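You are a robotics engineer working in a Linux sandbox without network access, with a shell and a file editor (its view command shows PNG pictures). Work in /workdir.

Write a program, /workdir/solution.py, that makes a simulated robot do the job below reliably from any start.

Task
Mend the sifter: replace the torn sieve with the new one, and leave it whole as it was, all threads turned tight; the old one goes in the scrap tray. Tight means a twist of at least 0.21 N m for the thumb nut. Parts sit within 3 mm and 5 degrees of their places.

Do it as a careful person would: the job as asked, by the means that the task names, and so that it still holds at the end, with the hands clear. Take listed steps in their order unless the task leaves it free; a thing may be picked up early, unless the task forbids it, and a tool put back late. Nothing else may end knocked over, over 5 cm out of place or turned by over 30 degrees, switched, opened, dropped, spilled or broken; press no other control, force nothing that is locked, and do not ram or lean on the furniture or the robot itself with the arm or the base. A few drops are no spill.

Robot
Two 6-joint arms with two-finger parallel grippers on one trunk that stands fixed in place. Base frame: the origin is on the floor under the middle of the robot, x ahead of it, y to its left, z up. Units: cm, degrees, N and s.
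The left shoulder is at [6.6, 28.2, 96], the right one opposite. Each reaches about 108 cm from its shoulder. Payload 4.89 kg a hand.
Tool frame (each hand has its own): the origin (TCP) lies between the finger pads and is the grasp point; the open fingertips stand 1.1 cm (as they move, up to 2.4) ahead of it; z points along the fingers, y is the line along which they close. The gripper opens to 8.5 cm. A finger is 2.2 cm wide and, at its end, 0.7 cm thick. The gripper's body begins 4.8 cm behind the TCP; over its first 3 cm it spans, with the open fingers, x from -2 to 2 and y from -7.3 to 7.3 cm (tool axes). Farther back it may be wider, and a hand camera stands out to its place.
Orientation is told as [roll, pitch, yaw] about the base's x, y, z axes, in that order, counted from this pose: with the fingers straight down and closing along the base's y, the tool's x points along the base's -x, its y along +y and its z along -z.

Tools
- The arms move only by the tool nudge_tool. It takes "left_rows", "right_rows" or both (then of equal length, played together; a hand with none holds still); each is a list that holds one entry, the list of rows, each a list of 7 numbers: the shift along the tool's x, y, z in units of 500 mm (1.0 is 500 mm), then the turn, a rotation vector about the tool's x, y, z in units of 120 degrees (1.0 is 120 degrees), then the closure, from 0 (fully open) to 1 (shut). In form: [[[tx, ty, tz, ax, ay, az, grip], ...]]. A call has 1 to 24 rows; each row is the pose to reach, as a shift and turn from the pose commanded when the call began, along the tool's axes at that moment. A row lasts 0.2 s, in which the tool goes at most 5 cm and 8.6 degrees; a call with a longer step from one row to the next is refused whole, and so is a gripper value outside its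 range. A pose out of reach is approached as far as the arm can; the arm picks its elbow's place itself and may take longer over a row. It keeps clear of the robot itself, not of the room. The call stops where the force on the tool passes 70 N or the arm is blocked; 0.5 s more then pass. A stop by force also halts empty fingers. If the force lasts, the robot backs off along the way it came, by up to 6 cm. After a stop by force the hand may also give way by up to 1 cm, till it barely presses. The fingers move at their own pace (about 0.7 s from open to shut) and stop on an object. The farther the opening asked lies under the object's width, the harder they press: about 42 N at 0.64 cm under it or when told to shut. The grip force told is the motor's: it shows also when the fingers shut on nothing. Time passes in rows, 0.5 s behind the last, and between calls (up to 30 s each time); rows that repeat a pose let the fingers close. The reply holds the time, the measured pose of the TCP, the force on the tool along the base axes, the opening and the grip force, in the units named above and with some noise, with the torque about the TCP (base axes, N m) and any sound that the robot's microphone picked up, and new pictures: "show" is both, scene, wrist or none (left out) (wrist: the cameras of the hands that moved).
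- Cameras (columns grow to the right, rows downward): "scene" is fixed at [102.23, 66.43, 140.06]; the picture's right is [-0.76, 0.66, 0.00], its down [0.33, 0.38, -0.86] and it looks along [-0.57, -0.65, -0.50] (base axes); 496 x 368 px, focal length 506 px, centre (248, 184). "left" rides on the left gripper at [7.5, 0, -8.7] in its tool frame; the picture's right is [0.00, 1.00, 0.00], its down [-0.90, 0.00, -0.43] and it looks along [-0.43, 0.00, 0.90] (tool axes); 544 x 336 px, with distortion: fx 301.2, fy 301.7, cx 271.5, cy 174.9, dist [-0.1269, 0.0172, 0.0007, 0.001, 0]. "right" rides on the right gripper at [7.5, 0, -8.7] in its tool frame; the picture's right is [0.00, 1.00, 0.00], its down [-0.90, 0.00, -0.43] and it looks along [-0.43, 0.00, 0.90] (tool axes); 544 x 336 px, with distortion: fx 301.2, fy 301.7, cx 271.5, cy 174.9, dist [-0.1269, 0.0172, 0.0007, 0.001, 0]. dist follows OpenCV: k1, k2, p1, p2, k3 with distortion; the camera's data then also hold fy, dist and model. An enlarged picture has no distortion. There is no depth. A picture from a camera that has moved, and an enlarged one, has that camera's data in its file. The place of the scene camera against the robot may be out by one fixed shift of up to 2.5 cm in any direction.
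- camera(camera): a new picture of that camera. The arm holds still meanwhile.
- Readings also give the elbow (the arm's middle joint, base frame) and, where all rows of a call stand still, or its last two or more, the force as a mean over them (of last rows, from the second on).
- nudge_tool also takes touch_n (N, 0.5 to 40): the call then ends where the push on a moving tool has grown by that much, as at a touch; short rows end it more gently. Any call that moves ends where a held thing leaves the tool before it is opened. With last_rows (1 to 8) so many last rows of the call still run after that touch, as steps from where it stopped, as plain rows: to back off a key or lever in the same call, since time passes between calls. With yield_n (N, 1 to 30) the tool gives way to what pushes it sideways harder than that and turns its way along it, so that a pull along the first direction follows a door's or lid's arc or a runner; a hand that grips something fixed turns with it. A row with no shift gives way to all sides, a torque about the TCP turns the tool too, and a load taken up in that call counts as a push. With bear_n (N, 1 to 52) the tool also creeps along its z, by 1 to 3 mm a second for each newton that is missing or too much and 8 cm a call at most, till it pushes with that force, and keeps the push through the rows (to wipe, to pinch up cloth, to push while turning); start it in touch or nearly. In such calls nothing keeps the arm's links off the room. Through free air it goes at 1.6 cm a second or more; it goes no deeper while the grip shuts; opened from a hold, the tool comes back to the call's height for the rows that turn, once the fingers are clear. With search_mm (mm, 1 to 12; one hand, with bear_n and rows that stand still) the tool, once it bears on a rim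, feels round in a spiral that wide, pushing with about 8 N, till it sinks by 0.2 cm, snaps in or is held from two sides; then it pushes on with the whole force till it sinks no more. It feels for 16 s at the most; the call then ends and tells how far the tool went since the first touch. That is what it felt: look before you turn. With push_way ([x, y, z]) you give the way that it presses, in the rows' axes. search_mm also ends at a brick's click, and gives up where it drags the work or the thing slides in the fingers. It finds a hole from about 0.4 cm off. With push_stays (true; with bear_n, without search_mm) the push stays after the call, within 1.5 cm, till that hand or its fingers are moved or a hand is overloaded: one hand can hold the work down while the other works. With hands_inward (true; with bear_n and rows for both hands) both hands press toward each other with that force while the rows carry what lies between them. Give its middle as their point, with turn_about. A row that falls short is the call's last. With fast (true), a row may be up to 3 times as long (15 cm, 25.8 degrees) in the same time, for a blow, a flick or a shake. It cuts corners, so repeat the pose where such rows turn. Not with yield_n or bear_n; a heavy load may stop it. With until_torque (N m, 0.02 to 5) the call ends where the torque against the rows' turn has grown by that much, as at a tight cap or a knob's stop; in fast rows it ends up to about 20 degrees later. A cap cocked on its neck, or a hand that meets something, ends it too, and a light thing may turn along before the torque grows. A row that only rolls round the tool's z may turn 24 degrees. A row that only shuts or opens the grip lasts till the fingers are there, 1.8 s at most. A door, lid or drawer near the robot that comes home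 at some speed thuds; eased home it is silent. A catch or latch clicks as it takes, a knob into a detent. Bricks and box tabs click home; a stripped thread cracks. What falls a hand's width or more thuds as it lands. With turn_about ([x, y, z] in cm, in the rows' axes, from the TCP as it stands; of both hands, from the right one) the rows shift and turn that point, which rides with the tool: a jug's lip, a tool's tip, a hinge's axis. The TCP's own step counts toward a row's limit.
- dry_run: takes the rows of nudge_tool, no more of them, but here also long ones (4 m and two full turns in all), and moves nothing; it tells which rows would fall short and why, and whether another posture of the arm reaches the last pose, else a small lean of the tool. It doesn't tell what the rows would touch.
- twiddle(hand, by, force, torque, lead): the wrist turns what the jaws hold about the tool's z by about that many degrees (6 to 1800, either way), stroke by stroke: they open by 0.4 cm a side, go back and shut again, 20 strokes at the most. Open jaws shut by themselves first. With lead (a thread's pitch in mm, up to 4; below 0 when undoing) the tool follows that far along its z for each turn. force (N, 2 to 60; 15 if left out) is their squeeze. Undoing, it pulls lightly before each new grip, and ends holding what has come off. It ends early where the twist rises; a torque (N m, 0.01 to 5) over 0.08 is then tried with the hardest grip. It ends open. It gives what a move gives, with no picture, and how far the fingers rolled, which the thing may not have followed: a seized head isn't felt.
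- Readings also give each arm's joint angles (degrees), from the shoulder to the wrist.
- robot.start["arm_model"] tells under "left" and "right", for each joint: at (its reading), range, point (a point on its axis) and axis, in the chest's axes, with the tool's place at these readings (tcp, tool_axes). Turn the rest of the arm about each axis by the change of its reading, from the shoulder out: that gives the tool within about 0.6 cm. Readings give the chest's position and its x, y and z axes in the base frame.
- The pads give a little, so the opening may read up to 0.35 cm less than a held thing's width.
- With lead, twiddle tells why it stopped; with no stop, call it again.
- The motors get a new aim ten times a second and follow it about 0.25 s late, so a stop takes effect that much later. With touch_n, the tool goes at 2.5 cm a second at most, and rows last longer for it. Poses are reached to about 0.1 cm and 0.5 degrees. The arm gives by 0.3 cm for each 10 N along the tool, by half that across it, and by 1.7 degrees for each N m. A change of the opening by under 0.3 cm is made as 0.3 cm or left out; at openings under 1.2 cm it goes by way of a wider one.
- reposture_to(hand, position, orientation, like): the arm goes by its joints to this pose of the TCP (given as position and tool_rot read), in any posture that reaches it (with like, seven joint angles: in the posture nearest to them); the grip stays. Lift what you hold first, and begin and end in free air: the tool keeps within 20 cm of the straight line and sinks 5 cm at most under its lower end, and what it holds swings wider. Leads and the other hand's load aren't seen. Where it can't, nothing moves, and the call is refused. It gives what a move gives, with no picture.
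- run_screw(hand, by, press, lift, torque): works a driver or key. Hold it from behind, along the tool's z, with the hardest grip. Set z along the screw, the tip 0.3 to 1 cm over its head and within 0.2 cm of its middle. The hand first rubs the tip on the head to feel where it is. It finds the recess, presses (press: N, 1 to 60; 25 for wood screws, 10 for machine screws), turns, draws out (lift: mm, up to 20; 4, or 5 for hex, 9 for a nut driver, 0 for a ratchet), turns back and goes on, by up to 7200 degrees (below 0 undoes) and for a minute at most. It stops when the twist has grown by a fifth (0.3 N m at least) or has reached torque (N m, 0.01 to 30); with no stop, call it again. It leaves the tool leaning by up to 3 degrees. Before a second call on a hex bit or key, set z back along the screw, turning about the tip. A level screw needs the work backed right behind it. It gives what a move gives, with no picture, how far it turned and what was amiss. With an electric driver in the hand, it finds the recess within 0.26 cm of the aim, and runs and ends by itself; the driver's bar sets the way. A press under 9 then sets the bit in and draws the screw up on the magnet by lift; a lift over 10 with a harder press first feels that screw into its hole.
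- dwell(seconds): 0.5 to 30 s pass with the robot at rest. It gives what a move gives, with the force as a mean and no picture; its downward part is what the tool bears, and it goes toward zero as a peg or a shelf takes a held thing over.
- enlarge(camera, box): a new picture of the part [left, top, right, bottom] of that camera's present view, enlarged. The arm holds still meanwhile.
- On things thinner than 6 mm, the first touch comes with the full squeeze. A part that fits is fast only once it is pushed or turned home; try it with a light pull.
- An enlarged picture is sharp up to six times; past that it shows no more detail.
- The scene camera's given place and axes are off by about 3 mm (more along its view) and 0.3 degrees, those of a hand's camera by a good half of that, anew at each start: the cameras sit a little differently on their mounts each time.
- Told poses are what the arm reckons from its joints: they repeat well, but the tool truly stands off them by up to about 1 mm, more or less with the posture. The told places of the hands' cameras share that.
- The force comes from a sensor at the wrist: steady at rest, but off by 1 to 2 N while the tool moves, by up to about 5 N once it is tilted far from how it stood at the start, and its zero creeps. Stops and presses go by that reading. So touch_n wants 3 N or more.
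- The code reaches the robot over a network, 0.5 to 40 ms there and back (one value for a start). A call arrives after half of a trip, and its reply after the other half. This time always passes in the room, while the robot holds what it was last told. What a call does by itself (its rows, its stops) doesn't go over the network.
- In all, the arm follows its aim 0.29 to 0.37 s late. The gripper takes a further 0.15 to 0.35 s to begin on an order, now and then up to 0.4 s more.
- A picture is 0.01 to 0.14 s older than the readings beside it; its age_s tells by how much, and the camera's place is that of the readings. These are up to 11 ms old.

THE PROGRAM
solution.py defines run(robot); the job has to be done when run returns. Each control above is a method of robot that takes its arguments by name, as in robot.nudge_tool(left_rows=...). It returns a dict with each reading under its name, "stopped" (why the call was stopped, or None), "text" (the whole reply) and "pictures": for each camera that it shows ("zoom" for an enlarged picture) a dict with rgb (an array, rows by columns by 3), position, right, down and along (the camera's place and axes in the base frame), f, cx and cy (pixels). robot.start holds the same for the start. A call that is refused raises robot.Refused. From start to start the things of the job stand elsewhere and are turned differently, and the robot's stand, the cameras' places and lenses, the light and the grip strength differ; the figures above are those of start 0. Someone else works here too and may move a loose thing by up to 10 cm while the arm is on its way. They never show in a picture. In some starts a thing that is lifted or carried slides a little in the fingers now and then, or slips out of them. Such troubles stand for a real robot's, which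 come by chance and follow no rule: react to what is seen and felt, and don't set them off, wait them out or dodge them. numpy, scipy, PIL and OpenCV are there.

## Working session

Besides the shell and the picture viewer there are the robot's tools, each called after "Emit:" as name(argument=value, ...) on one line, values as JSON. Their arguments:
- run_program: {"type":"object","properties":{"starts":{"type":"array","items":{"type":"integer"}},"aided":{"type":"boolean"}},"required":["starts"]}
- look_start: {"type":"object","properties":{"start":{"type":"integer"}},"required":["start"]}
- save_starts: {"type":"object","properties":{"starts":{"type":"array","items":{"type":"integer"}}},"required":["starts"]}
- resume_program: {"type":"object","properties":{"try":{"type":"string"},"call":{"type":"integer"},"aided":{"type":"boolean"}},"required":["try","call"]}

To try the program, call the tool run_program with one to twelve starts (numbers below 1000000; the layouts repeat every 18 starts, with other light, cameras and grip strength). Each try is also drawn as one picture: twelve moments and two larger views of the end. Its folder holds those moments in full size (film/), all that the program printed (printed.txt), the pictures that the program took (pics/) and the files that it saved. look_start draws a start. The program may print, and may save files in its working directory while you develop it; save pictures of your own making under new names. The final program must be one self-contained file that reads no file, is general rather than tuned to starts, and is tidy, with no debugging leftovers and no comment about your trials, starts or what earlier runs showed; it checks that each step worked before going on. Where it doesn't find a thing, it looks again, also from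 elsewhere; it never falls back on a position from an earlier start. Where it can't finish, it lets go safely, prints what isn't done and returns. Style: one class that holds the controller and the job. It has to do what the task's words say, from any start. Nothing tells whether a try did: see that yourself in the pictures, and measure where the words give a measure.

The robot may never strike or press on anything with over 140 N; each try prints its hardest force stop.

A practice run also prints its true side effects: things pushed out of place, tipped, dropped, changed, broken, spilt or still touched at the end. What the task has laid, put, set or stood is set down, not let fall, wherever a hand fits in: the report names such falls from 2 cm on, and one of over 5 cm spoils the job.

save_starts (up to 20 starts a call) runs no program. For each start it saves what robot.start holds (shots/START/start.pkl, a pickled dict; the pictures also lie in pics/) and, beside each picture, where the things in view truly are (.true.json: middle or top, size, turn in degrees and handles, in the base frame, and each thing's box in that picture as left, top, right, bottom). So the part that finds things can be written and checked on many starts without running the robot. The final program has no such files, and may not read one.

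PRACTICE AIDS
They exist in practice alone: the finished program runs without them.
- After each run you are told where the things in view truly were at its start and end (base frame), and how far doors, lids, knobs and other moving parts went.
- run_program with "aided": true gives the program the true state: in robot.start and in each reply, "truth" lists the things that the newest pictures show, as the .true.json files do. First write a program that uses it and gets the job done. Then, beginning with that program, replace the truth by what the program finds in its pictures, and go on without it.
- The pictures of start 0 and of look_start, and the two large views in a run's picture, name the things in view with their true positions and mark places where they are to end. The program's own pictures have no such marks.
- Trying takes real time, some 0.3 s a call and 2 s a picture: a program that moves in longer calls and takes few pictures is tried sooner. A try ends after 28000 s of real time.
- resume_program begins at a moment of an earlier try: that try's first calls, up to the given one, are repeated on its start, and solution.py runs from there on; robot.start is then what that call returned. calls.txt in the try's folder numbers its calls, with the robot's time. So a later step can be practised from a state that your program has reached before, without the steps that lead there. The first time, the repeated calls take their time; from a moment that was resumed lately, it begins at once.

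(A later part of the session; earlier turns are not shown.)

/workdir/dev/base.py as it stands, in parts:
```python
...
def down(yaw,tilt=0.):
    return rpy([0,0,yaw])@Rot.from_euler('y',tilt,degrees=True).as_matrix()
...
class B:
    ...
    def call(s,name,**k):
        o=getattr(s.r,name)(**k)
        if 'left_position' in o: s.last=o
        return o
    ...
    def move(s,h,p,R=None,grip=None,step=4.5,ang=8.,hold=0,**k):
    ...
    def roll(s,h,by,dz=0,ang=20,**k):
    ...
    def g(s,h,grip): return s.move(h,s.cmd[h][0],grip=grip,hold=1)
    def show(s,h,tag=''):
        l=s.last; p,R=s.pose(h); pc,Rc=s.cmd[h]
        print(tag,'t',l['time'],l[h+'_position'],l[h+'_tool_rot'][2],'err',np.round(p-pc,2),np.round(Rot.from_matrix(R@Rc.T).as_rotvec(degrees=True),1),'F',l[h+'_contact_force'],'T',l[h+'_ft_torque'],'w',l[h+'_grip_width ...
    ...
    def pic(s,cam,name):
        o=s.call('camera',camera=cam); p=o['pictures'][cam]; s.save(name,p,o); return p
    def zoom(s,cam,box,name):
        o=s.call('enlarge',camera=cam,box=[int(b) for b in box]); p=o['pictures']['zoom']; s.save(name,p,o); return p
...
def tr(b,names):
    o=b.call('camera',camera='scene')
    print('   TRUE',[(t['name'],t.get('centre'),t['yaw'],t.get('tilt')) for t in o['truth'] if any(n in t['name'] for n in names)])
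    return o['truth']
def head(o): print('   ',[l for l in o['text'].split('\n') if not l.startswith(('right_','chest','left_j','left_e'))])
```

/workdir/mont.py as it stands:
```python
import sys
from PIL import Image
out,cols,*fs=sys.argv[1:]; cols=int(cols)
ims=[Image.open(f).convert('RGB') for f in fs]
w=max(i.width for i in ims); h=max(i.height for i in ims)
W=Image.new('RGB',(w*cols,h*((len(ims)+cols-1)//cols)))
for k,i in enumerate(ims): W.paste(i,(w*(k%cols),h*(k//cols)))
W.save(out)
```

View /workdir/pics/t.png

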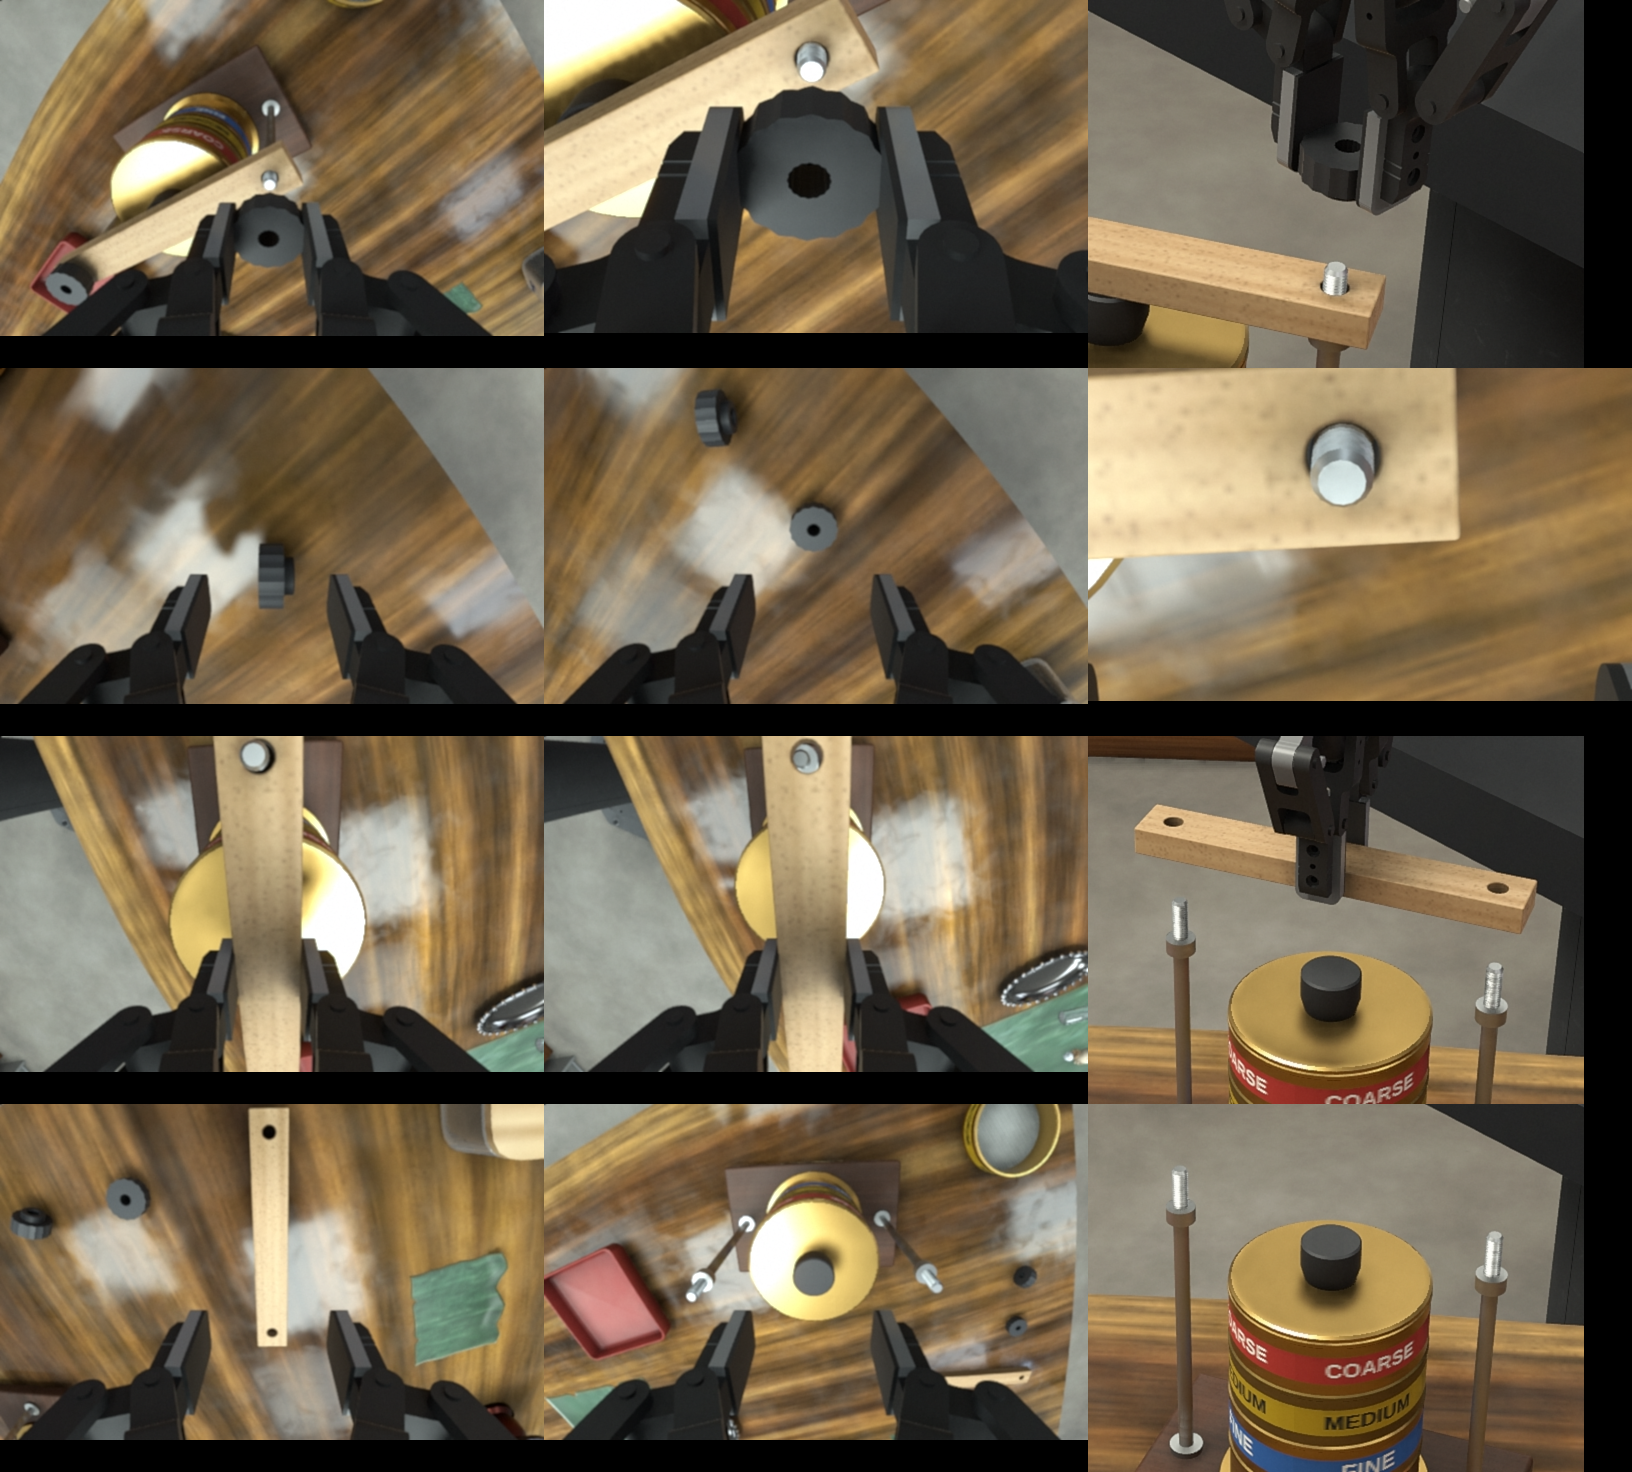

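View /workdir/pics/t2.png

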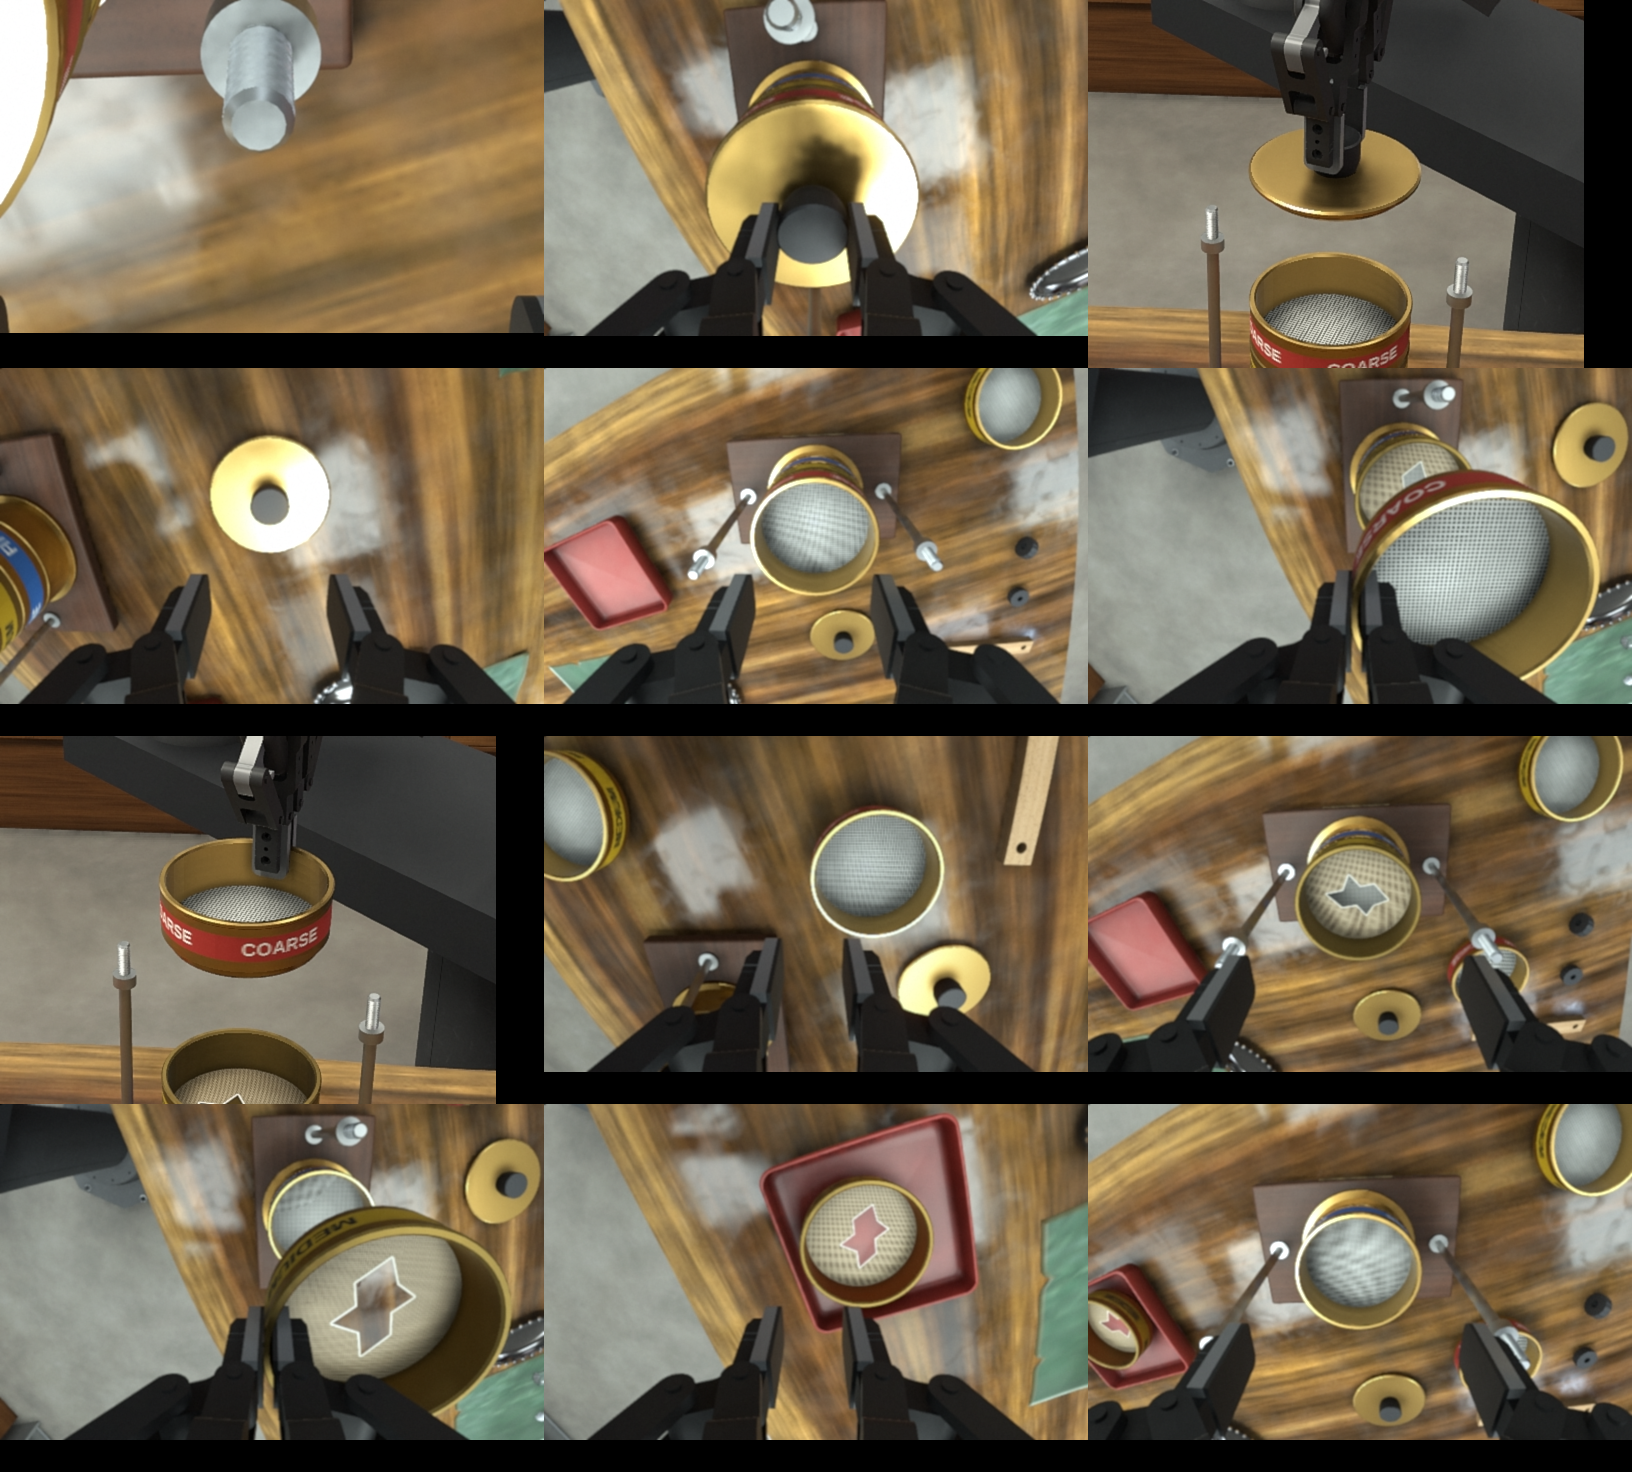

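```bash
cd /workdir; awk '$2>88 && $2<104' runs/005_start0/calls.txt; cat > dev/e5.py <<'E'
def run(robot):
    b=B(robot); h='left'; b.grip[h]=1; b.cmd[h]=(np.array([51.8,24.4,101.78]),down(0))
    b.show(h,'start')
    b.move(h,[50,47,101.78]); b.show(h,'moved'); b.zoom(h,[192,150,352,310],'d1'); tr(b,['nut'])
    b.move(h,[50,47,79.7]); b.show(h,'over'); b.zoom(h,[192,150,352,310],'d2'); tr(b,['nut']); b.pic(h,'d3')
    b.move(h,[50,47,77.7],step=.2,touch_n=4); b.show(h,'put'); b.zoom(h,[192,150,352,310],'d4'); tr(b,['nut'])
E
cat dev/base.py dev/e5.py > solution.py
```

```text
49 89.8 s nudge_tool
50 90.7 s nudge_tool
51 92.8 s nudge_tool
52 94.1 s nudge_tool
53 94.1 s camera
54 94.2 s enlarge
55 94.2 s enlarge
56 96.1 s nudge_tool
57 97.8 s nudge_tool
58 100.5 s nudge_tool
59 102.0 s nudge_tool
60 102.9 s nudge_tool
61 102.9 s camera
62 102.9 s enlarge
```

Emit:
resume_program(try="005_start0", call=55, aided=true)

```text
start 0: the program ran to its end; ended at 100 s after 10 calls; force stops 0; side effects: sieve nut is still touched; picture: runs/006_start0/film.png
truly, at the start (base frame, cm): sifter stand middle [55.7, 17.3, 86.0], turned -62.0 degrees; sieve pan middle [55.7, 17.3, 79.7], turned -62.0 degrees; blue sieve middle [55.7, 17.3, 82.9], turned -62.0 degrees; new sieve middle [36.6, 32.4, 77.9], turned -114.0 degrees; red sieve middle [55.7, 17.3, 89.3], turned -62.0 degrees; sieve lid middle [55.7, 17.3, 92.2], turned -62.0 degrees; clamp bar middle [55.7, 17.3, 94.4], turned -62.0 degrees; thumb nut middle [51.8, 24.4, 95.9], turned -62.0 degrees; thumb nut middle [59.5, 10.3, 95.9], turned -62.0 degrees; torn sieve middle [55.7, 17.3, 86.1], turned -62.0 degrees; scrap tray top [79.9, -5.0, 76.4], turned -45.0 degrees
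truly, at the end (base frame, cm): sifter stand middle [55.7, 17.4, 86.0], turned -61.0 degrees; sieve pan middle [55.7, 17.4, 79.7], turned -61.0 degrees; blue sieve middle [55.7, 17.4, 82.9], turned -61.0 degrees; new sieve middle [36.6, 32.4, 77.9], turned -114.0 degrees; red sieve middle [55.7, 17.4, 89.3], turned -61.0 degrees; sieve lid middle [55.7, 17.4, 92.2], turned -61.0 degrees; clamp bar middle [55.7, 17.4, 94.4], turned -61.0 degrees; thumb nut middle [50.0, 46.9, 80.0], turned -135.0 degrees; thumb nut middle [59.5, 10.4, 95.9], turned -61.0 degrees; torn sieve middle [55.7, 17.4, 86.1], turned -61.0 degrees; scrap tray top [79.9, -5.0, 76.4], turned -45.0 degrees; banana leaf middle [86.8, 55.1, 76.3], turned 45.0 degrees
start t 93.7 [51.88, 24.42, 101.81] -0.2 err [0.08 0.02 0.03] [-0.  -0.2 -0.2] F [-0.1, -0.1, -0.3] T [0.02, 0.01, -0.02] w 2.93 42.0 j 4.9  
moved t 95.7 [50.05, 46.99, 101.76] -0.2 err [ 0.05 -0.01 -0.02] [ 0.1 -0.2 -0.2] F [-0.3, -1.2, 0.1] T [0.17, -0.04, -0.01] w 2.93 41.7 j -24.3  
   TRUE [('thumb nut', [50.0, 47.0, 99.8], -137.0, 0), ('thumb nut', [59.5, 10.4, 95.9], -61.0, 0)]
over t 97.5 [50.1, 47.0, 79.71] -0.2 err [0.1  0.   0.01] [ 0.1 -0.1 -0.2] F [-0.3, -0.8, -0.4] T [0.13, -0.04, 0.01] w 2.95 28.8 j -24.3  
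   TRUE [('thumb nut', [50.0, 47.0, 81.6], -135.0, 1), ('thumb nut', [59.5, 10.4, 95.9], -61.0, 0)]
put t 100.2 [50.09, 47.0, 78.02] -0.2 err [0.09 0.   0.  ] [ 0.1 -0.2 -0.2] F [-0.3, -0.8, 1.1] T [0.11, -0.08, 0.02] w 2.95 29.6 j -24.3 stopped in row 10 (left hand): the force on the tool changed by as much as was asked; the  
   TRUE [('thumb nut', [50.0, 46.9, 80.0], -135.0, 1), ('thumb nut', [59.5, 10.4, 95.9], -61.0, 0)]
```

```bash
cd /workdir; d=runs/006_start0; python3 mont.py pics/t.png 2 $d/d{1,2,3,4}.png
```

```text
(no output)
```

View /workdir/pics/t.png

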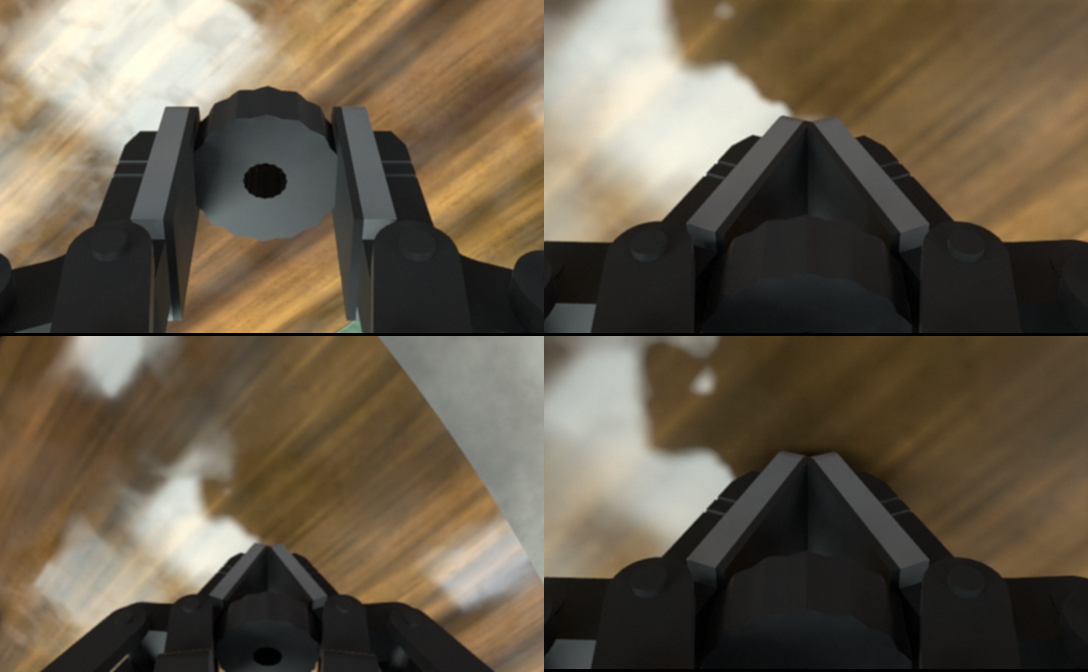

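```bash
cd /workdir; cat > dev/e5.py <<'E'
def run(robot):
    b=B(robot); h='left'; b.grip[h]=1; b.cmd[h]=(np.array([51.8,24.4,101.78]),down(0))
    b.move(h,[50,47,101.78]); b.show(h,'moved')
    for i,z in enumerate([96,91,87,84,82,80.5,79.5]):
        o=b.move(h,[50,47,z],step=1); b.show(h,'z'); tr(b,['nut'])
        if o['stopped']: head(o)
    b.zoom(h,[192,150,352,310],'d4')
    for i in range(2):
        o=b.move(h,[50,47,100]); b.show(h,'up'); o=b.move(h,[50,47,80]); b.show(h,'down'); tr(b,['nut'])
E
cat dev/base.py dev/e5.py > solution.py
```

```text
(no output)
```

Emit:
resume_program(try="005_start0", call=55, aided=true)

```text
start 0: the program ran to its end; ended at 112 s after 22 calls; force stops 0; side effects: sieve nut is still touched; picture: runs/007_start0/film.png
truly, at the start (base frame, cm): sifter stand middle [55.7, 17.3, 86.0], turned -62.0 degrees; sieve pan middle [55.7, 17.3, 79.7], turned -62.0 degrees; blue sieve middle [55.7, 17.3, 82.9], turned -62.0 degrees; new sieve middle [36.6, 32.4, 77.9], turned -114.0 degrees; red sieve middle [55.7, 17.3, 89.3], turned -62.0 degrees; sieve lid middle [55.7, 17.3, 92.2], turned -62.0 degrees; clamp bar middle [55.7, 17.3, 94.4], turned -62.0 degrees; thumb nut middle [51.8, 24.4, 95.9], turned -62.0 degrees; thumb nut middle [59.5, 10.3, 95.9], turned -62.0 degrees; torn sieve middle [55.7, 17.3, 86.1], turned -62.0 degrees; scrap tray top [79.9, -5.0, 76.4], turned -45.0 degrees
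truly, at the end (base frame, cm): sifter stand middle [55.7, 17.4, 86.0], turned -61.0 degrees; sieve pan middle [55.7, 17.4, 79.7], turned -61.0 degrees; blue sieve middle [55.7, 17.4, 82.9], turned -61.0 degrees; new sieve middle [36.6, 32.4, 77.9], turned -114.0 degrees; red sieve middle [55.7, 17.4, 89.3], turned -61.0 degrees; sieve lid middle [55.7, 17.4, 92.2], turned -61.0 degrees; clamp bar middle [55.7, 17.4, 94.4], turned -61.0 degrees; thumb nut middle [50.0, 46.9, 78.3], turned -136.0 degrees; thumb nut middle [59.5, 10.4, 95.9], turned -61.0 degrees; torn sieve middle [55.7, 17.4, 86.1], turned -61.0 degrees; scrap tray top [79.9, -5.0, 76.4], turned -45.0 degrees; bamboo lid middle [77.3, 71.8, 81.4], turned 37.0 degrees; clove jar middle [77.3, 71.8, 78.7], turned 37.0 degrees; banana leaf middle [86.8, 55.1, 76.3], turned 45.0 degrees
1.3, 0.1] T [0.2, -0.04, -0.01] w 2.93 41.7 j -24.3  
z t 97.6 [50.11, 46.99, 96.01] -0.2 err [ 0.11 -0.01  0.01] [ 0.1 -0.2 -0.2] F [-0.6, -0.8, -0.1] T [0.11, -0.1, 0.01] w 2.93 41.9 j -24.3  
   TRUE [('thumb nut', [50.0, 47.0, 94.1], -137.0, 0), ('thumb nut', [59.5, 10.4, 95.9], -61.0, 0)]
z t 99.3 [50.11, 47.01, 91.04] -0.2 err [0.11 0.01 0.04] [ 0.1 -0.2 -0.2] F [-0.2, -1.0, 0.8] T [0.14, -0.02, 0.02] w 2.93 42.0 j -24.3  
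   TRUE [('thumb nut', [50.0, 47.0, 89.1], -137.0, 0), ('thumb nut', [59.5, 10.4, 95.9], -61.0, 0)]
z t 100.9 [50.11, 47.0, 86.98] -0.2 err [ 0.11  0.   -0.02] [ 0.1 -0.2 -0.2] F [-1.2, -0.7, 0.6] T [0.11, -0.18, 0.0] w 2.93 42.3 j -24.2  
   TRUE [('thumb nut', [50.0, 46.9, 85.1], -137.0, 0), ('thumb nut', [59.5, 10.4, 95.9], -61.0, 0)]
z t 102.2 [50.1, 46.98, 84.05] -0.2 err [ 0.1  -0.02  0.05] [ 0.1 -0.2 -0.2] F [-0.2, 0.0, 0.1] T [0.01, -0.04, 0.0] w 2.93 41.8 j -24.2  
   TRUE [('thumb nut', [50.0, 46.9, 82.1], -137.0, 0), ('thumb nut', [59.5, 10.4, 95.9], -61.0, 0)]
z t 103.3 [50.11, 46.98, 82.04] -0.2 err [ 0.11 -0.02  0.04] [ 0.1 -0.2 -0.2] F [0.2, -0.7, -0.4] T [0.09, 0.03, 0.01] w 2.93 41.4 j -24.2  
   TRUE [('thumb nut', [50.0, 46.9, 80.1], -137.0, 0), ('thumb nut', [59.5, 10.4, 95.9], -61.0, 0)]
z t 104.5 [50.1, 46.96, 80.52] -0.2 err [ 0.1  -0.04  0.02] [ 0.1 -0.2 -0.2] F [0.2, -0.3, 1.4] T [0.05, 0.01, 0.01] w 2.93 42.1 j -24.2  
   TRUE [('thumb nut', [50.0, 46.9, 78.6], -137.0, 0), ('thumb nut', [59.5, 10.4, 95.9], -61.0, 0)]
z t 105.4 [50.11, 47.01, 79.54] -0.2 err [0.11 0.01 0.04] [ 0.1 -0.2 -0.2] F [-0.2, -1.7, 0.2] T [0.24, -0.02, 0.01] w 2.93 41.9 j -24.2  
   TRUE [('thumb nut', [50.0, 46.9, 77.6], -137.0, 0), ('thumb nut', [59.5, 10.4, 95.9], -61.0, 0)]
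up t 107.2 [50.06, 47.04, 99.96] -0.2 err [ 0.06  0.04 -0.04] [ 0.1 -0.2 -0.2] F [0.0, -1.4, -0.7] T [0.2, 0.01, 0.0] w 2.93 41.9 j -24.3  
down t 108.9 [50.16, 46.98, 80.02] -0.2 err [ 0.16 -0.02  0.02] [ 0.1 -0.2 -0.2] F [0.0, -0.9, 1.4] T [0.14, 0.0, 0.03] w 2.88 41.8 j -24.2  
   TRUE [('thumb nut', [50.1, 46.9, 78.3], -136.0, 0), ('thumb nut', [59.5, 10.4, 95.9], -61.0, 0)]
up t 110.6 [50.03, 46.98, 100.03] -0.2 err [ 0.03 -0.02  0.03] [ 0.1 -0.2 -0.2] F [0.2, -1.4, -0.8] T [0.21, 0.02, -0.02] w 2.88 41.0 j -24.3  
down t 112.3 [50.13, 46.99, 80.02] -0.2 err [ 0.13 -0.01  0.02] [ 0.1 -0.2 -0.2] F [0.4, -1.3, 0.2] T [0.18, 0.04, 0.03] w 2.88 42.1 j -24.2  
   TRUE [('thumb nut', [50.0, 46.9, 78.3], -136.0, 0), ('thumb nut', [59.5, 10.4, 95.9], -61.0, 0)]
```

```bash
cd /workdir; cat runs/007_start0/printed.txt | cut -c1-150 | head -9
```

```text
moved t 95.7 [50.06, 47.02, 101.76] -0.2 err [ 0.06  0.02 -0.02] [ 0.1 -0.2 -0.2] F [-0.3, -1.3, 0.1] T [0.2, -0.04, -0.01] w 2.93 41.7 j -24.3  
z t 97.6 [50.11, 46.99, 96.01] -0.2 err [ 0.11 -0.01  0.01] [ 0.1 -0.2 -0.2] F [-0.6, -0.8, -0.1] T [0.11, -0.1, 0.01] w 2.93 41.9 j -24.3  
   TRUE [('thumb nut', [50.0, 47.0, 94.1], -137.0, 0), ('thumb nut', [59.5, 10.4, 95.9], -61.0, 0)]
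z t 99.3 [50.11, 47.01, 91.04] -0.2 err [0.11 0.01 0.04] [ 0.1 -0.2 -0.2] F [-0.2, -1.0, 0.8] T [0.14, -0.02, 0.02] w 2.93 42.0 j -24.3  
   TRUE [('thumb nut', [50.0, 47.0, 89.1], -137.0, 0), ('thumb nut', [59.5, 10.4, 95.9], -61.0, 0)]
z t 100.9 [50.11, 47.0, 86.98] -0.2 err [ 0.11  0.   -0.02] [ 0.1 -0.2 -0.2] F [-1.2, -0.7, 0.6] T [0.11, -0.18, 0.0] w 2.93 42.3 j -24.2  
   TRUE [('thumb nut', [50.0, 46.9, 85.1], -137.0, 0), ('thumb nut', [59.5, 10.4, 95.9], -61.0, 0)]
z t 102.2 [50.1, 46.98, 84.05] -0.2 err [ 0.1  -0.02  0.05] [ 0.1 -0.2 -0.2] F [-0.2, 0.0, 0.1] T [0.01, -0.04, 0.0] w 2.93 41.8 j -24.2  
   TRUE [('thumb nut', [50.0, 46.9, 82.1], -137.0, 0), ('thumb nut', [59.5, 10.4, 95.9], -61.0, 0)]
```

```bash
cd /workdir; cat > dev/e5.py <<'E'
def run(robot):
    b=B(robot); h='left'; b.grip[h]=1; b.cmd[h]=(np.array([51.8,24.4,101.78]),down(0))
    b.g(h,1-2.65/8.5); b.show(h,'soft')
    b.move(h,[50,47,101.78]); b.show(h,'moved')
    for i in range(5):
        o=b.move(h,[50,47,79.7]); b.show(h,'down'); tr(b,['nut']); o=b.move(h,[50,47,101.8]); b.show(h,'up'); 
    b.zoom(h,[192,150,352,310],'d4')
E
cat dev/base.py dev/e5.py > solution.py
```

```text
(no output)
```

Emit:
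resume_program(try="005_start0", call=55, aided=true)

```text
start 0: the program ran to its end; ended at 115 s after 18 calls; force stops 0; side effects: sieve nut is still touched; picture: runs/008_start0/film.png
truly, at the start (base frame, cm): sifter stand middle [55.7, 17.3, 86.0], turned -62.0 degrees; sieve pan middle [55.7, 17.3, 79.7], turned -62.0 degrees; blue sieve middle [55.7, 17.3, 82.9], turned -62.0 degrees; new sieve middle [36.6, 32.4, 77.9], turned -114.0 degrees; red sieve middle [55.7, 17.3, 89.3], turned -62.0 degrees; sieve lid middle [55.7, 17.3, 92.2], turned -62.0 degrees; clamp bar middle [55.7, 17.3, 94.4], turned -62.0 degrees; thumb nut middle [51.8, 24.4, 95.9], turned -62.0 degrees; thumb nut middle [59.5, 10.3, 95.9], turned -62.0 degrees; torn sieve middle [55.7, 17.3, 86.1], turned -62.0 degrees; scrap tray top [79.9, -5.0, 76.4], turned -45.0 degrees
truly, at the end (base frame, cm): sifter stand middle [55.7, 17.4, 86.0], turned -61.0 degrees; sieve pan middle [55.7, 17.4, 79.7], turned -61.0 degrees; blue sieve middle [55.7, 17.4, 82.9], turned -61.0 degrees; new sieve middle [36.6, 32.4, 77.9], turned -114.0 degrees; red sieve middle [55.7, 17.4, 89.3], turned -61.0 degrees; sieve lid middle [55.7, 17.4, 92.2], turned -61.0 degrees; clamp bar middle [55.7, 17.4, 94.4], turned -61.0 degrees; thumb nut middle [49.9, 47.0, 100.3], turned -136.0 degrees; thumb nut middle [59.5, 10.4, 95.9], turned -61.0 degrees; torn sieve middle [55.7, 17.4, 86.1], turned -61.0 degrees; scrap tray top [79.9, -5.0, 76.4], turned -45.0 degrees; bamboo lid middle [77.3, 71.8, 81.4], turned 37.0 degrees; clove jar middle [77.3, 71.8, 78.7], turned 37.0 degrees
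soft t 95.6 [51.88, 24.42, 101.8] -0.2 err [0.08 0.02 0.02] [-0.  -0.2 -0.2] F [0.0, -0.2, -0.2] T [0.04, 0.02, -0.01] w 2.93 21.8 j 4.9  
moved t 97.5 [50.07, 46.97, 101.76] -0.2 err [ 0.07 -0.03 -0.02] [ 0.1 -0.2 -0.2] F [-0.5, -1.0, -0.7] T [0.16, -0.08, 0.0] w 2.93 22.0 j -24.3  
down t 99.2 [50.08, 46.97, 79.75] -0.2 err [ 0.08 -0.03  0.05] [ 0.1 -0.2 -0.2] F [0.4, -0.8, 0.2] T [0.12, 0.06, 0.01] w 2.93 22.3 j -24.2  
   TRUE [('thumb nut', [50.0, 46.9, 77.8], -137.0, 0), ('thumb nut', [59.5, 10.4, 95.9], -61.0, 0)]
up t 100.9 [50.03, 47.05, 101.73] -0.2 err [ 0.03  0.05 -0.07] [ 0.1 -0.2 -0.2] F [-0.1, -1.2, 0.6] T [0.18, 0.0, -0.01] w 2.93 22.6 j -24.3  
down t 102.6 [50.08, 46.94, 79.76] -0.2 err [ 0.08 -0.06  0.06] [ 0.1 -0.2 -0.2] F [-0.4, -0.3, -0.3] T [0.04, -0.04, 0.01] w 2.88 21.5 j -24.2  
   TRUE [('thumb nut', [50.0, 46.9, 78.2], -136.0, 0), ('thumb nut', [59.5, 10.4, 95.9], -61.0, 0)]
up t 104.4 [50.03, 46.99, 101.79] -0.2 err [ 0.03 -0.01 -0.01] [ 0.1 -0.2 -0.2] F [-0.7, -0.7, -0.4] T [0.09, -0.1, 0.0] w 2.88 21.1 j -24.3  
down t 106.1 [50.05, 46.98, 79.72] -0.2 err [ 0.05 -0.02  0.02] [ 0.1 -0.2 -0.2] F [0.2, 0.0, 0.2] T [0.01, 0.05, 0.01] w 2.88 21.8 j -24.3  
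   TRUE [('thumb nut', [50.0, 46.9, 78.2], -136.0, 0), ('thumb nut', [59.5, 10.4, 95.9], -61.0, 0)]
up t 107.8 [50.02, 46.96, 101.78] -0.2 err [ 0.02 -0.04 -0.02] [ 0.1 -0.2 -0.2] F [-0.8, -0.7, -0.9] T [0.11, -0.12, -0.01] w 2.88 21.6 j -24.2  
down t 109.5 [50.08, 46.97, 79.78] -0.2 err [ 0.08 -0.03  0.08] [ 0.1 -0.2 -0.2] F [-0.2, -0.4, 0.2] T [0.05, -0.02, 0.0] w 2.88 20.9 j -24.2  
   TRUE [('thumb nut', [50.0, 46.9, 78.3], -136.0, 0), ('thumb nut', [59.5, 10.4, 95.9], -61.0, 0)]
up t 111.3 [49.97, 47.0, 101.74] -0.2 err [-0.03  0.   -0.06] [ 0.1 -0.2 -0.2] F [-0.7, 0.4, 0.3] T [-0.07, -0.08, 0.0] w 2.88 22.0 j -24.3  
down t 113.0 [50.08, 47.03, 79.74] -0.2 err [0.08 0.03 0.04] [ 0.1 -0.2 -0.2] F [0.0, -0.9, 0.6] T [0.14, 0.0, 0.02] w 2.88 21.2 j -24.3  
   TRUE [('thumb nut', [50.0, 47.0, 78.2], -136.0, 0), ('thumb nut', [59.5, 10.4, 95.9], -61.0, 0)]
up t 114.7 [49.99, 47.0, 101.79] -0.2 err [-0.01  0.   -0.01] [ 0.1 -0.2 -0.2] F [-0.4, -0.9, -0.6] T [0.14, -0.07, 0.0] w 2.88 21.1 j -24.3
```

```bash
cd /workdir; cat runs/008_start0/printed.txt | cut -c1-150 | head -4
```

```text
soft t 95.6 [51.88, 24.42, 101.8] -0.2 err [0.08 0.02 0.02] [-0.  -0.2 -0.2] F [0.0, -0.2, -0.2] T [0.04, 0.02, -0.01] w 2.93 21.8 j 4.9  
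moved t 97.5 [50.07, 46.97, 101.76] -0.2 err [ 0.07 -0.03 -0.02] [ 0.1 -0.2 -0.2] F [-0.5, -1.0, -0.7] T [0.16, -0.08, 0.0] w 2.93 22.0 j -24.3  
down t 99.2 [50.08, 46.97, 79.75] -0.2 err [ 0.08 -0.03  0.05] [ 0.1 -0.2 -0.2] F [0.4, -0.8, 0.2] T [0.12, 0.06, 0.01] w 2.93 22.3 j -24.2  
   TRUE [('thumb nut', [50.0, 46.9, 77.8], -137.0, 0), ('thumb nut', [59.5, 10.4, 95.9], -61.0, 0)]
```

```bash
cd /workdir; cat > dev/e6.py <<'E'
def run(robot):
    b=B(robot); h='left'; b.grip[h]=1; b.cmd[h]=(np.array([51.82,24.4,101.8]),down(-0.1))
    soft=1-2.6/8.5
    b.g(h,soft); b.roll(h,-160,ang=24)
    for dx in [.3,.2,.12,0]:
        b.move(h,[51.82+dx,24.4,99.2],step=1); b.move(h,[51.82+dx,24.4,98.2],step=.1,touch_n=3); b.show(h,'touch %.2f'%dx)
        b.move(h,[51.82+dx,24.4,99.2],step=1)
    b.move(h,[51.82,24.4,98.2],step=.1,touch_n=3); b.move(h,b.cmd[h][0]-[0,0,.1]); b.show(h,'press')
    for k in range(8):
        if k:
            b.g(h,.56); b.roll(h,-320,ang=24); b.g(h,soft)
        o=b.roll(h,320,-.111,ang=24 if k<5 else 12,until_torque=.12); b.show(h,'stroke'); tr(b,['nut','stand'])
        if k==0:
            p=b.cmd[h][0].copy(); b.move(h,p+[0,0,.3]); b.show(h,'  pull'); b.move(h,p+[0,0,.1])
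        if o['stopped']: head(o); break
    b.g(h,.56); b.roll(h,-120,ang=24); b.g(h,1); b.show(h,'regrip')
    for i in range(14):
        o=b.roll(h,7); tq=[o[h+'_ft_torque'][2]]+[b.call('dwell',seconds=.5)[h+'_ft_torque'][2] for _ in range(2)]; b.show(h,str(tq)); 
        if i%2: tr(b,['nut','stand'])
        if 'crack' in o['text']: head(o); break
E
cat dev/base.py dev/e6.py > solution.py
```

```text
(no output)
```

Emit:
resume_program(try="005_start0", call=55, aided=true)

```text
start 0: the program crashed; ended at 180 s after 44 calls; force stops 0; side effects: sieve nut is still touched; picture: runs/009_start0/film.png
truly, at the start (base frame, cm): sifter stand middle [55.7, 17.3, 86.0], turned -62.0 degrees; sieve pan middle [55.7, 17.3, 79.7], turned -62.0 degrees; blue sieve middle [55.7, 17.3, 82.9], turned -62.0 degrees; new sieve middle [36.6, 32.4, 77.9], turned -114.0 degrees; red sieve middle [55.7, 17.3, 89.3], turned -62.0 degrees; sieve lid middle [55.7, 17.3, 92.2], turned -62.0 degrees; clamp bar middle [55.7, 17.3, 94.4], turned -62.0 degrees; thumb nut middle [51.8, 24.4, 95.9], turned -62.0 degrees; thumb nut middle [59.5, 10.3, 95.9], turned -62.0 degrees; torn sieve middle [55.7, 17.3, 86.1], turned -62.0 degrees; scrap tray top [79.9, -5.0, 76.4], turned -45.0 degrees
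truly, at the end (base frame, cm): sifter stand middle [55.4, 17.7, 86.0], turned -61.0 degrees; sieve pan middle [55.4, 17.7, 79.7], turned -62.0 degrees; blue sieve middle [55.4, 17.7, 82.9], turned -62.0 degrees; new sieve middle [36.6, 32.4, 77.9], turned -114.0 degrees; red sieve middle [55.4, 17.7, 89.3], turned -62.0 degrees; sieve lid middle [55.4, 17.7, 92.2], turned -62.0 degrees; clamp bar middle [55.3, 17.7, 94.4], turned -61.0 degrees; thumb nut middle [51.5, 24.6, 95.9], turned -153.0 degrees; thumb nut middle [59.2, 10.7, 95.9], turned -61.0 degrees; torn sieve middle [55.4, 17.7, 86.1], turned -62.0 degrees; scrap tray top [79.9, -5.0, 76.4], turned -45.0 degrees
 ] [-0.1 -0.1 -0.1] F [-0.5, -0.9, 2.8] T [0.16, -0.02, 0.01] w 2.88 21.6 j 164.9  
stroke t 122.8 [51.86, 24.37, 98.42] -160.1 err [ 0.04 -0.03  0.2 ] [ 0.  -0.1  0. ] F [-0.5, -0.8, 5.0] T [0.09, 0.05, 0.04] w 2.88 21.3 j -154.9  
   TRUE [('sifter stand', [55.5, 17.7, 86.0], -61.0, 0), ('thumb nut', [51.8, 24.4, 96.8], 64.0, 0), ('thumb nut', [59.3, 10.7, 95.9], -61.0, 0)]
  pull t 123.8 [51.84, 24.4, 98.5] -160.1 err [ 0.02  0.   -0.02] [-0.1 -0.1 -0. ] F [0.2, -0.7, -0.2] T [0.1, 0.02, 0.02] w 2.88 21.6 j -154.9  
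stroke t 135.6 [51.78, 24.68, 98.27] -160.1 err [-0.04  0.28  0.06] [ 0.4 -0.1  0. ] F [-1.0, 6.9, 1.1] T [0.22, 0.03, 0.02] w 2.93 17.1 j -155.0  
   TRUE [('sifter stand', [55.5, 17.7, 86.0], -62.0, 0), ('thumb nut', [51.7, 24.7, 96.0], 96.0, 2), ('thumb nut', [59.3, 10.7, 95.9], -61.0, 0)]
stroke t 148.2 [51.82, 24.6, 98.16] -160.4 err [0.   0.2  0.06] [ 0.3  0.  -0.3] F [-3.1, 5.9, 3.5] T [0.15, 0.06, -0.02] w 2.93 19.5 j -155.2  
   TRUE [('sifter stand', [55.4, 17.6, 86.0], -61.0, 0), ('thumb nut', [51.5, 24.5, 96.0], 126.0, 1), ('thumb nut', [59.3, 10.6, 95.9], -61.0, 0)]
stroke t 160.0 [51.82, 24.59, 98.01] -160.0 err [0.   0.19 0.02] [0.4 0.1 0.1] F [-1.0, 5.4, -0.1] T [0.26, -0.03, 0.01] w 2.95 18.6 j -154.8  
   TRUE [('sifter stand', [55.4, 17.6, 86.0], -61.0, 0), ('thumb nut', [51.6, 24.5, 96.0], 164.0, 1), ('thumb nut', [59.3, 10.6, 95.9], -61.0, 0)]
stroke t 171.8 [51.78, 24.64, 97.94] -160.4 err [-0.04  0.24  0.07] [ 0.4 -0.1 -0.3] F [-1.5, 5.7, 1.5] T [0.34, 0.03, 0.01] w 2.93 17.1 j -155.2  
   TRUE [('sifter stand', [55.5, 17.7, 86.0], -62.0, 0), ('thumb nut', [51.7, 24.6, 96.0], -147.0, 1), ('thumb nut', [59.3, 10.6, 95.9], -62.0, 0)]
Traceback (most recent call last):
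  File "solution.py", line 81, in run
    o=b.roll(h,320,-.111,ang=24 if k<5 else 12,until_torque=.12); b.show(h,'stroke'); tr(b,['nut','stand'])
  File "solution.py", line 42, in roll
    o=s.call('nudge_tool',**{h+'_rows':[rows]},**k)
  File "solution.py", line 14, in call
    o=getattr(s.r,name)(**k)
Refused: the rows must be a list of 1 to 24 entries
```

```bash
cd /workdir; cat runs/009_start0/printed.txt | sed 's/sifter //; s/thumb //g'| cut -c1-170 | head -30
```

```text
touch 0.30 t 101.7 [52.17, 24.46, 98.43] 159.8 err [0.05 0.06 0.  ] [-0.2 -0.  -0.1] F [-0.5, -0.9, 1.6] T [0.14, -0.08, 0.02] w 2.88 22.2 j 164.8 stopped in row 10 (left
touch 0.20 t 106.0 [51.97, 24.49, 98.36] 159.8 err [-0.05  0.09  0.  ] [-0.1  0.  -0.1] F [-3.7, 1.4, 0.7] T [0.17, -0.06, 0.01] w 2.88 21.9 j 164.7 stopped in row 10 (le
touch 0.12 t 110.5 [51.96, 24.41, 98.41] 159.8 err [0.02 0.01 0.  ] [-0.2 -0.  -0.1] F [-0.1, -0.2, 0.8] T [0.04, -0.01, 0.03] w 2.88 22.2 j 164.8 stopped in row 10 (left
touch 0.00 t 114.9 [51.81, 24.58, 98.4] 159.8 err [-0.01  0.18  0.  ] [-0.1  0.  -0.1] F [-2.0, 3.9, 0.5] T [0.21, -0.07, 0.01] w 2.88 21.4 j 164.8 stopped in row 10 (lef
press t 119.3 [51.86, 24.39, 98.43] 159.8 err [ 0.04 -0.01  0.1 ] [-0.1 -0.1 -0.1] F [-0.5, -0.9, 2.8] T [0.16, -0.02, 0.01] w 2.88 21.6 j 164.9  
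stroke t 122.8 [51.86, 24.37, 98.42] -160.1 err [ 0.04 -0.03  0.2 ] [ 0.  -0.1  0. ] F [-0.5, -0.8, 5.0] T [0.09, 0.05, 0.04] w 2.88 21.3 j -154.9  
   TRUE [('stand', [55.5, 17.7, 86.0], -61.0, 0), ('nut', [51.8, 24.4, 96.8], 64.0, 0), ('nut', [59.3, 10.7, 95.9], -61.0, 0)]
  pull t 123.8 [51.84, 24.4, 98.5] -160.1 err [ 0.02  0.   -0.02] [-0.1 -0.1 -0. ] F [0.2, -0.7, -0.2] T [0.1, 0.02, 0.02] w 2.88 21.6 j -154.9  
stroke t 135.6 [51.78, 24.68, 98.27] -160.1 err [-0.04  0.28  0.06] [ 0.4 -0.1  0. ] F [-1.0, 6.9, 1.1] T [0.22, 0.03, 0.02] w 2.93 17.1 j -155.0  
   TRUE [('stand', [55.5, 17.7, 86.0], -62.0, 0), ('nut', [51.7, 24.7, 96.0], 96.0, 2), ('nut', [59.3, 10.7, 95.9], -61.0, 0)]
stroke t 148.2 [51.82, 24.6, 98.16] -160.4 err [0.   0.2  0.06] [ 0.3  0.  -0.3] F [-3.1, 5.9, 3.5] T [0.15, 0.06, -0.02] w 2.93 19.5 j -155.2  
   TRUE [('stand', [55.4, 17.6, 86.0], -61.0, 0), ('nut', [51.5, 24.5, 96.0], 126.0, 1), ('nut', [59.3, 10.6, 95.9], -61.0, 0)]
stroke t 160.0 [51.82, 24.59, 98.01] -160.0 err [0.   0.19 0.02] [0.4 0.1 0.1] F [-1.0, 5.4, -0.1] T [0.26, -0.03, 0.01] w 2.95 18.6 j -154.8  
   TRUE [('stand', [55.4, 17.6, 86.0], -61.0, 0), ('nut', [51.6, 24.5, 96.0], 164.0, 1), ('nut', [59.3, 10.6, 95.9], -61.0, 0)]
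stroke t 171.8 [51.78, 24.64, 97.94] -160.4 err [-0.04  0.24  0.07] [ 0.4 -0.1 -0.3] F [-1.5, 5.7, 1.5] T [0.34, 0.03, 0.01] w 2.93 17.1 j -155.2  
   TRUE [('stand', [55.5, 17.7, 86.0], -62.0, 0), ('nut', [51.7, 24.6, 96.0], -147.0, 1), ('nut', [59.3, 10.6, 95.9], -62.0, 0)]
Traceback (most recent call last):
  File "solution.py", line 81, in run
    o=b.roll(h,320,-.111,ang=24 if k<5 else 12,until_torque=.12); b.show(h,'stroke'); tr(b,['nut','stand'])
  File "solution.py", line 42, in roll
    o=s.call('nudge_tool',**{h+'_rows':[rows]},**k)
  File "solution.py", line 14, in call
    o=getattr(s.r,name)(**k)
```

```bash
cd /workdir; cat > dev/e6.py <<'E'
def run(robot):
    b=B(robot); h='left'; b.grip[h]=1; b.cmd[h]=(np.array([51.82,24.4,101.8]),down(-0.1))
    soft=1-2.6/8.5
    b.g(h,soft); b.roll(h,-160,ang=24); b.show(h,'rolled'); tr(b,['nut','stand'])
    b.move(h,[51.82,24.42,99.3],step=1); b.show(h,'over'); tr(b,['nut','stand'])
    b.move(h,[51.82,24.42,97.9],step=.1,touch_n=3);b.show(h,'touch'); tr(b,['nut','stand']); b.move(h,b.cmd[h][0]-[0,0,.05]); b.show(h,'press')
    for k in range(8):
        if k:
            b.g(h,.56); b.roll(h,-320,ang=24); b.g(h,soft)
        o=b.roll(h,320,-.111,ang=24 if k<5 else 14,until_torque=.12); b.show(h,'stroke'); tr(b,['nut','stand'])
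        if k==0:
            p=b.cmd[h][0].copy(); b.move(h,p+[0,0,.3]); b.show(h,'  pull'); b.move(h,p+[0,0,.05])
        if o['stopped']: head(o); break
    b.g(h,.56); b.roll(h,-120,ang=24); b.g(h,1); b.show(h,'regrip')
    for i in range(12):
        o=b.roll(h,7); tq=[o[h+'_ft_torque'][2]]+[b.call('dwell',seconds=.5)[h+'_ft_torque'][2] for _ in range(2)]; b.show(h,str(tq)); 
        if i%2: tr(b,['nut','stand'])
        if 'crack' in o['text']: head(o); break
E
cat dev/base.py dev/e6.py > solution.py
```

```text
(no output)
```

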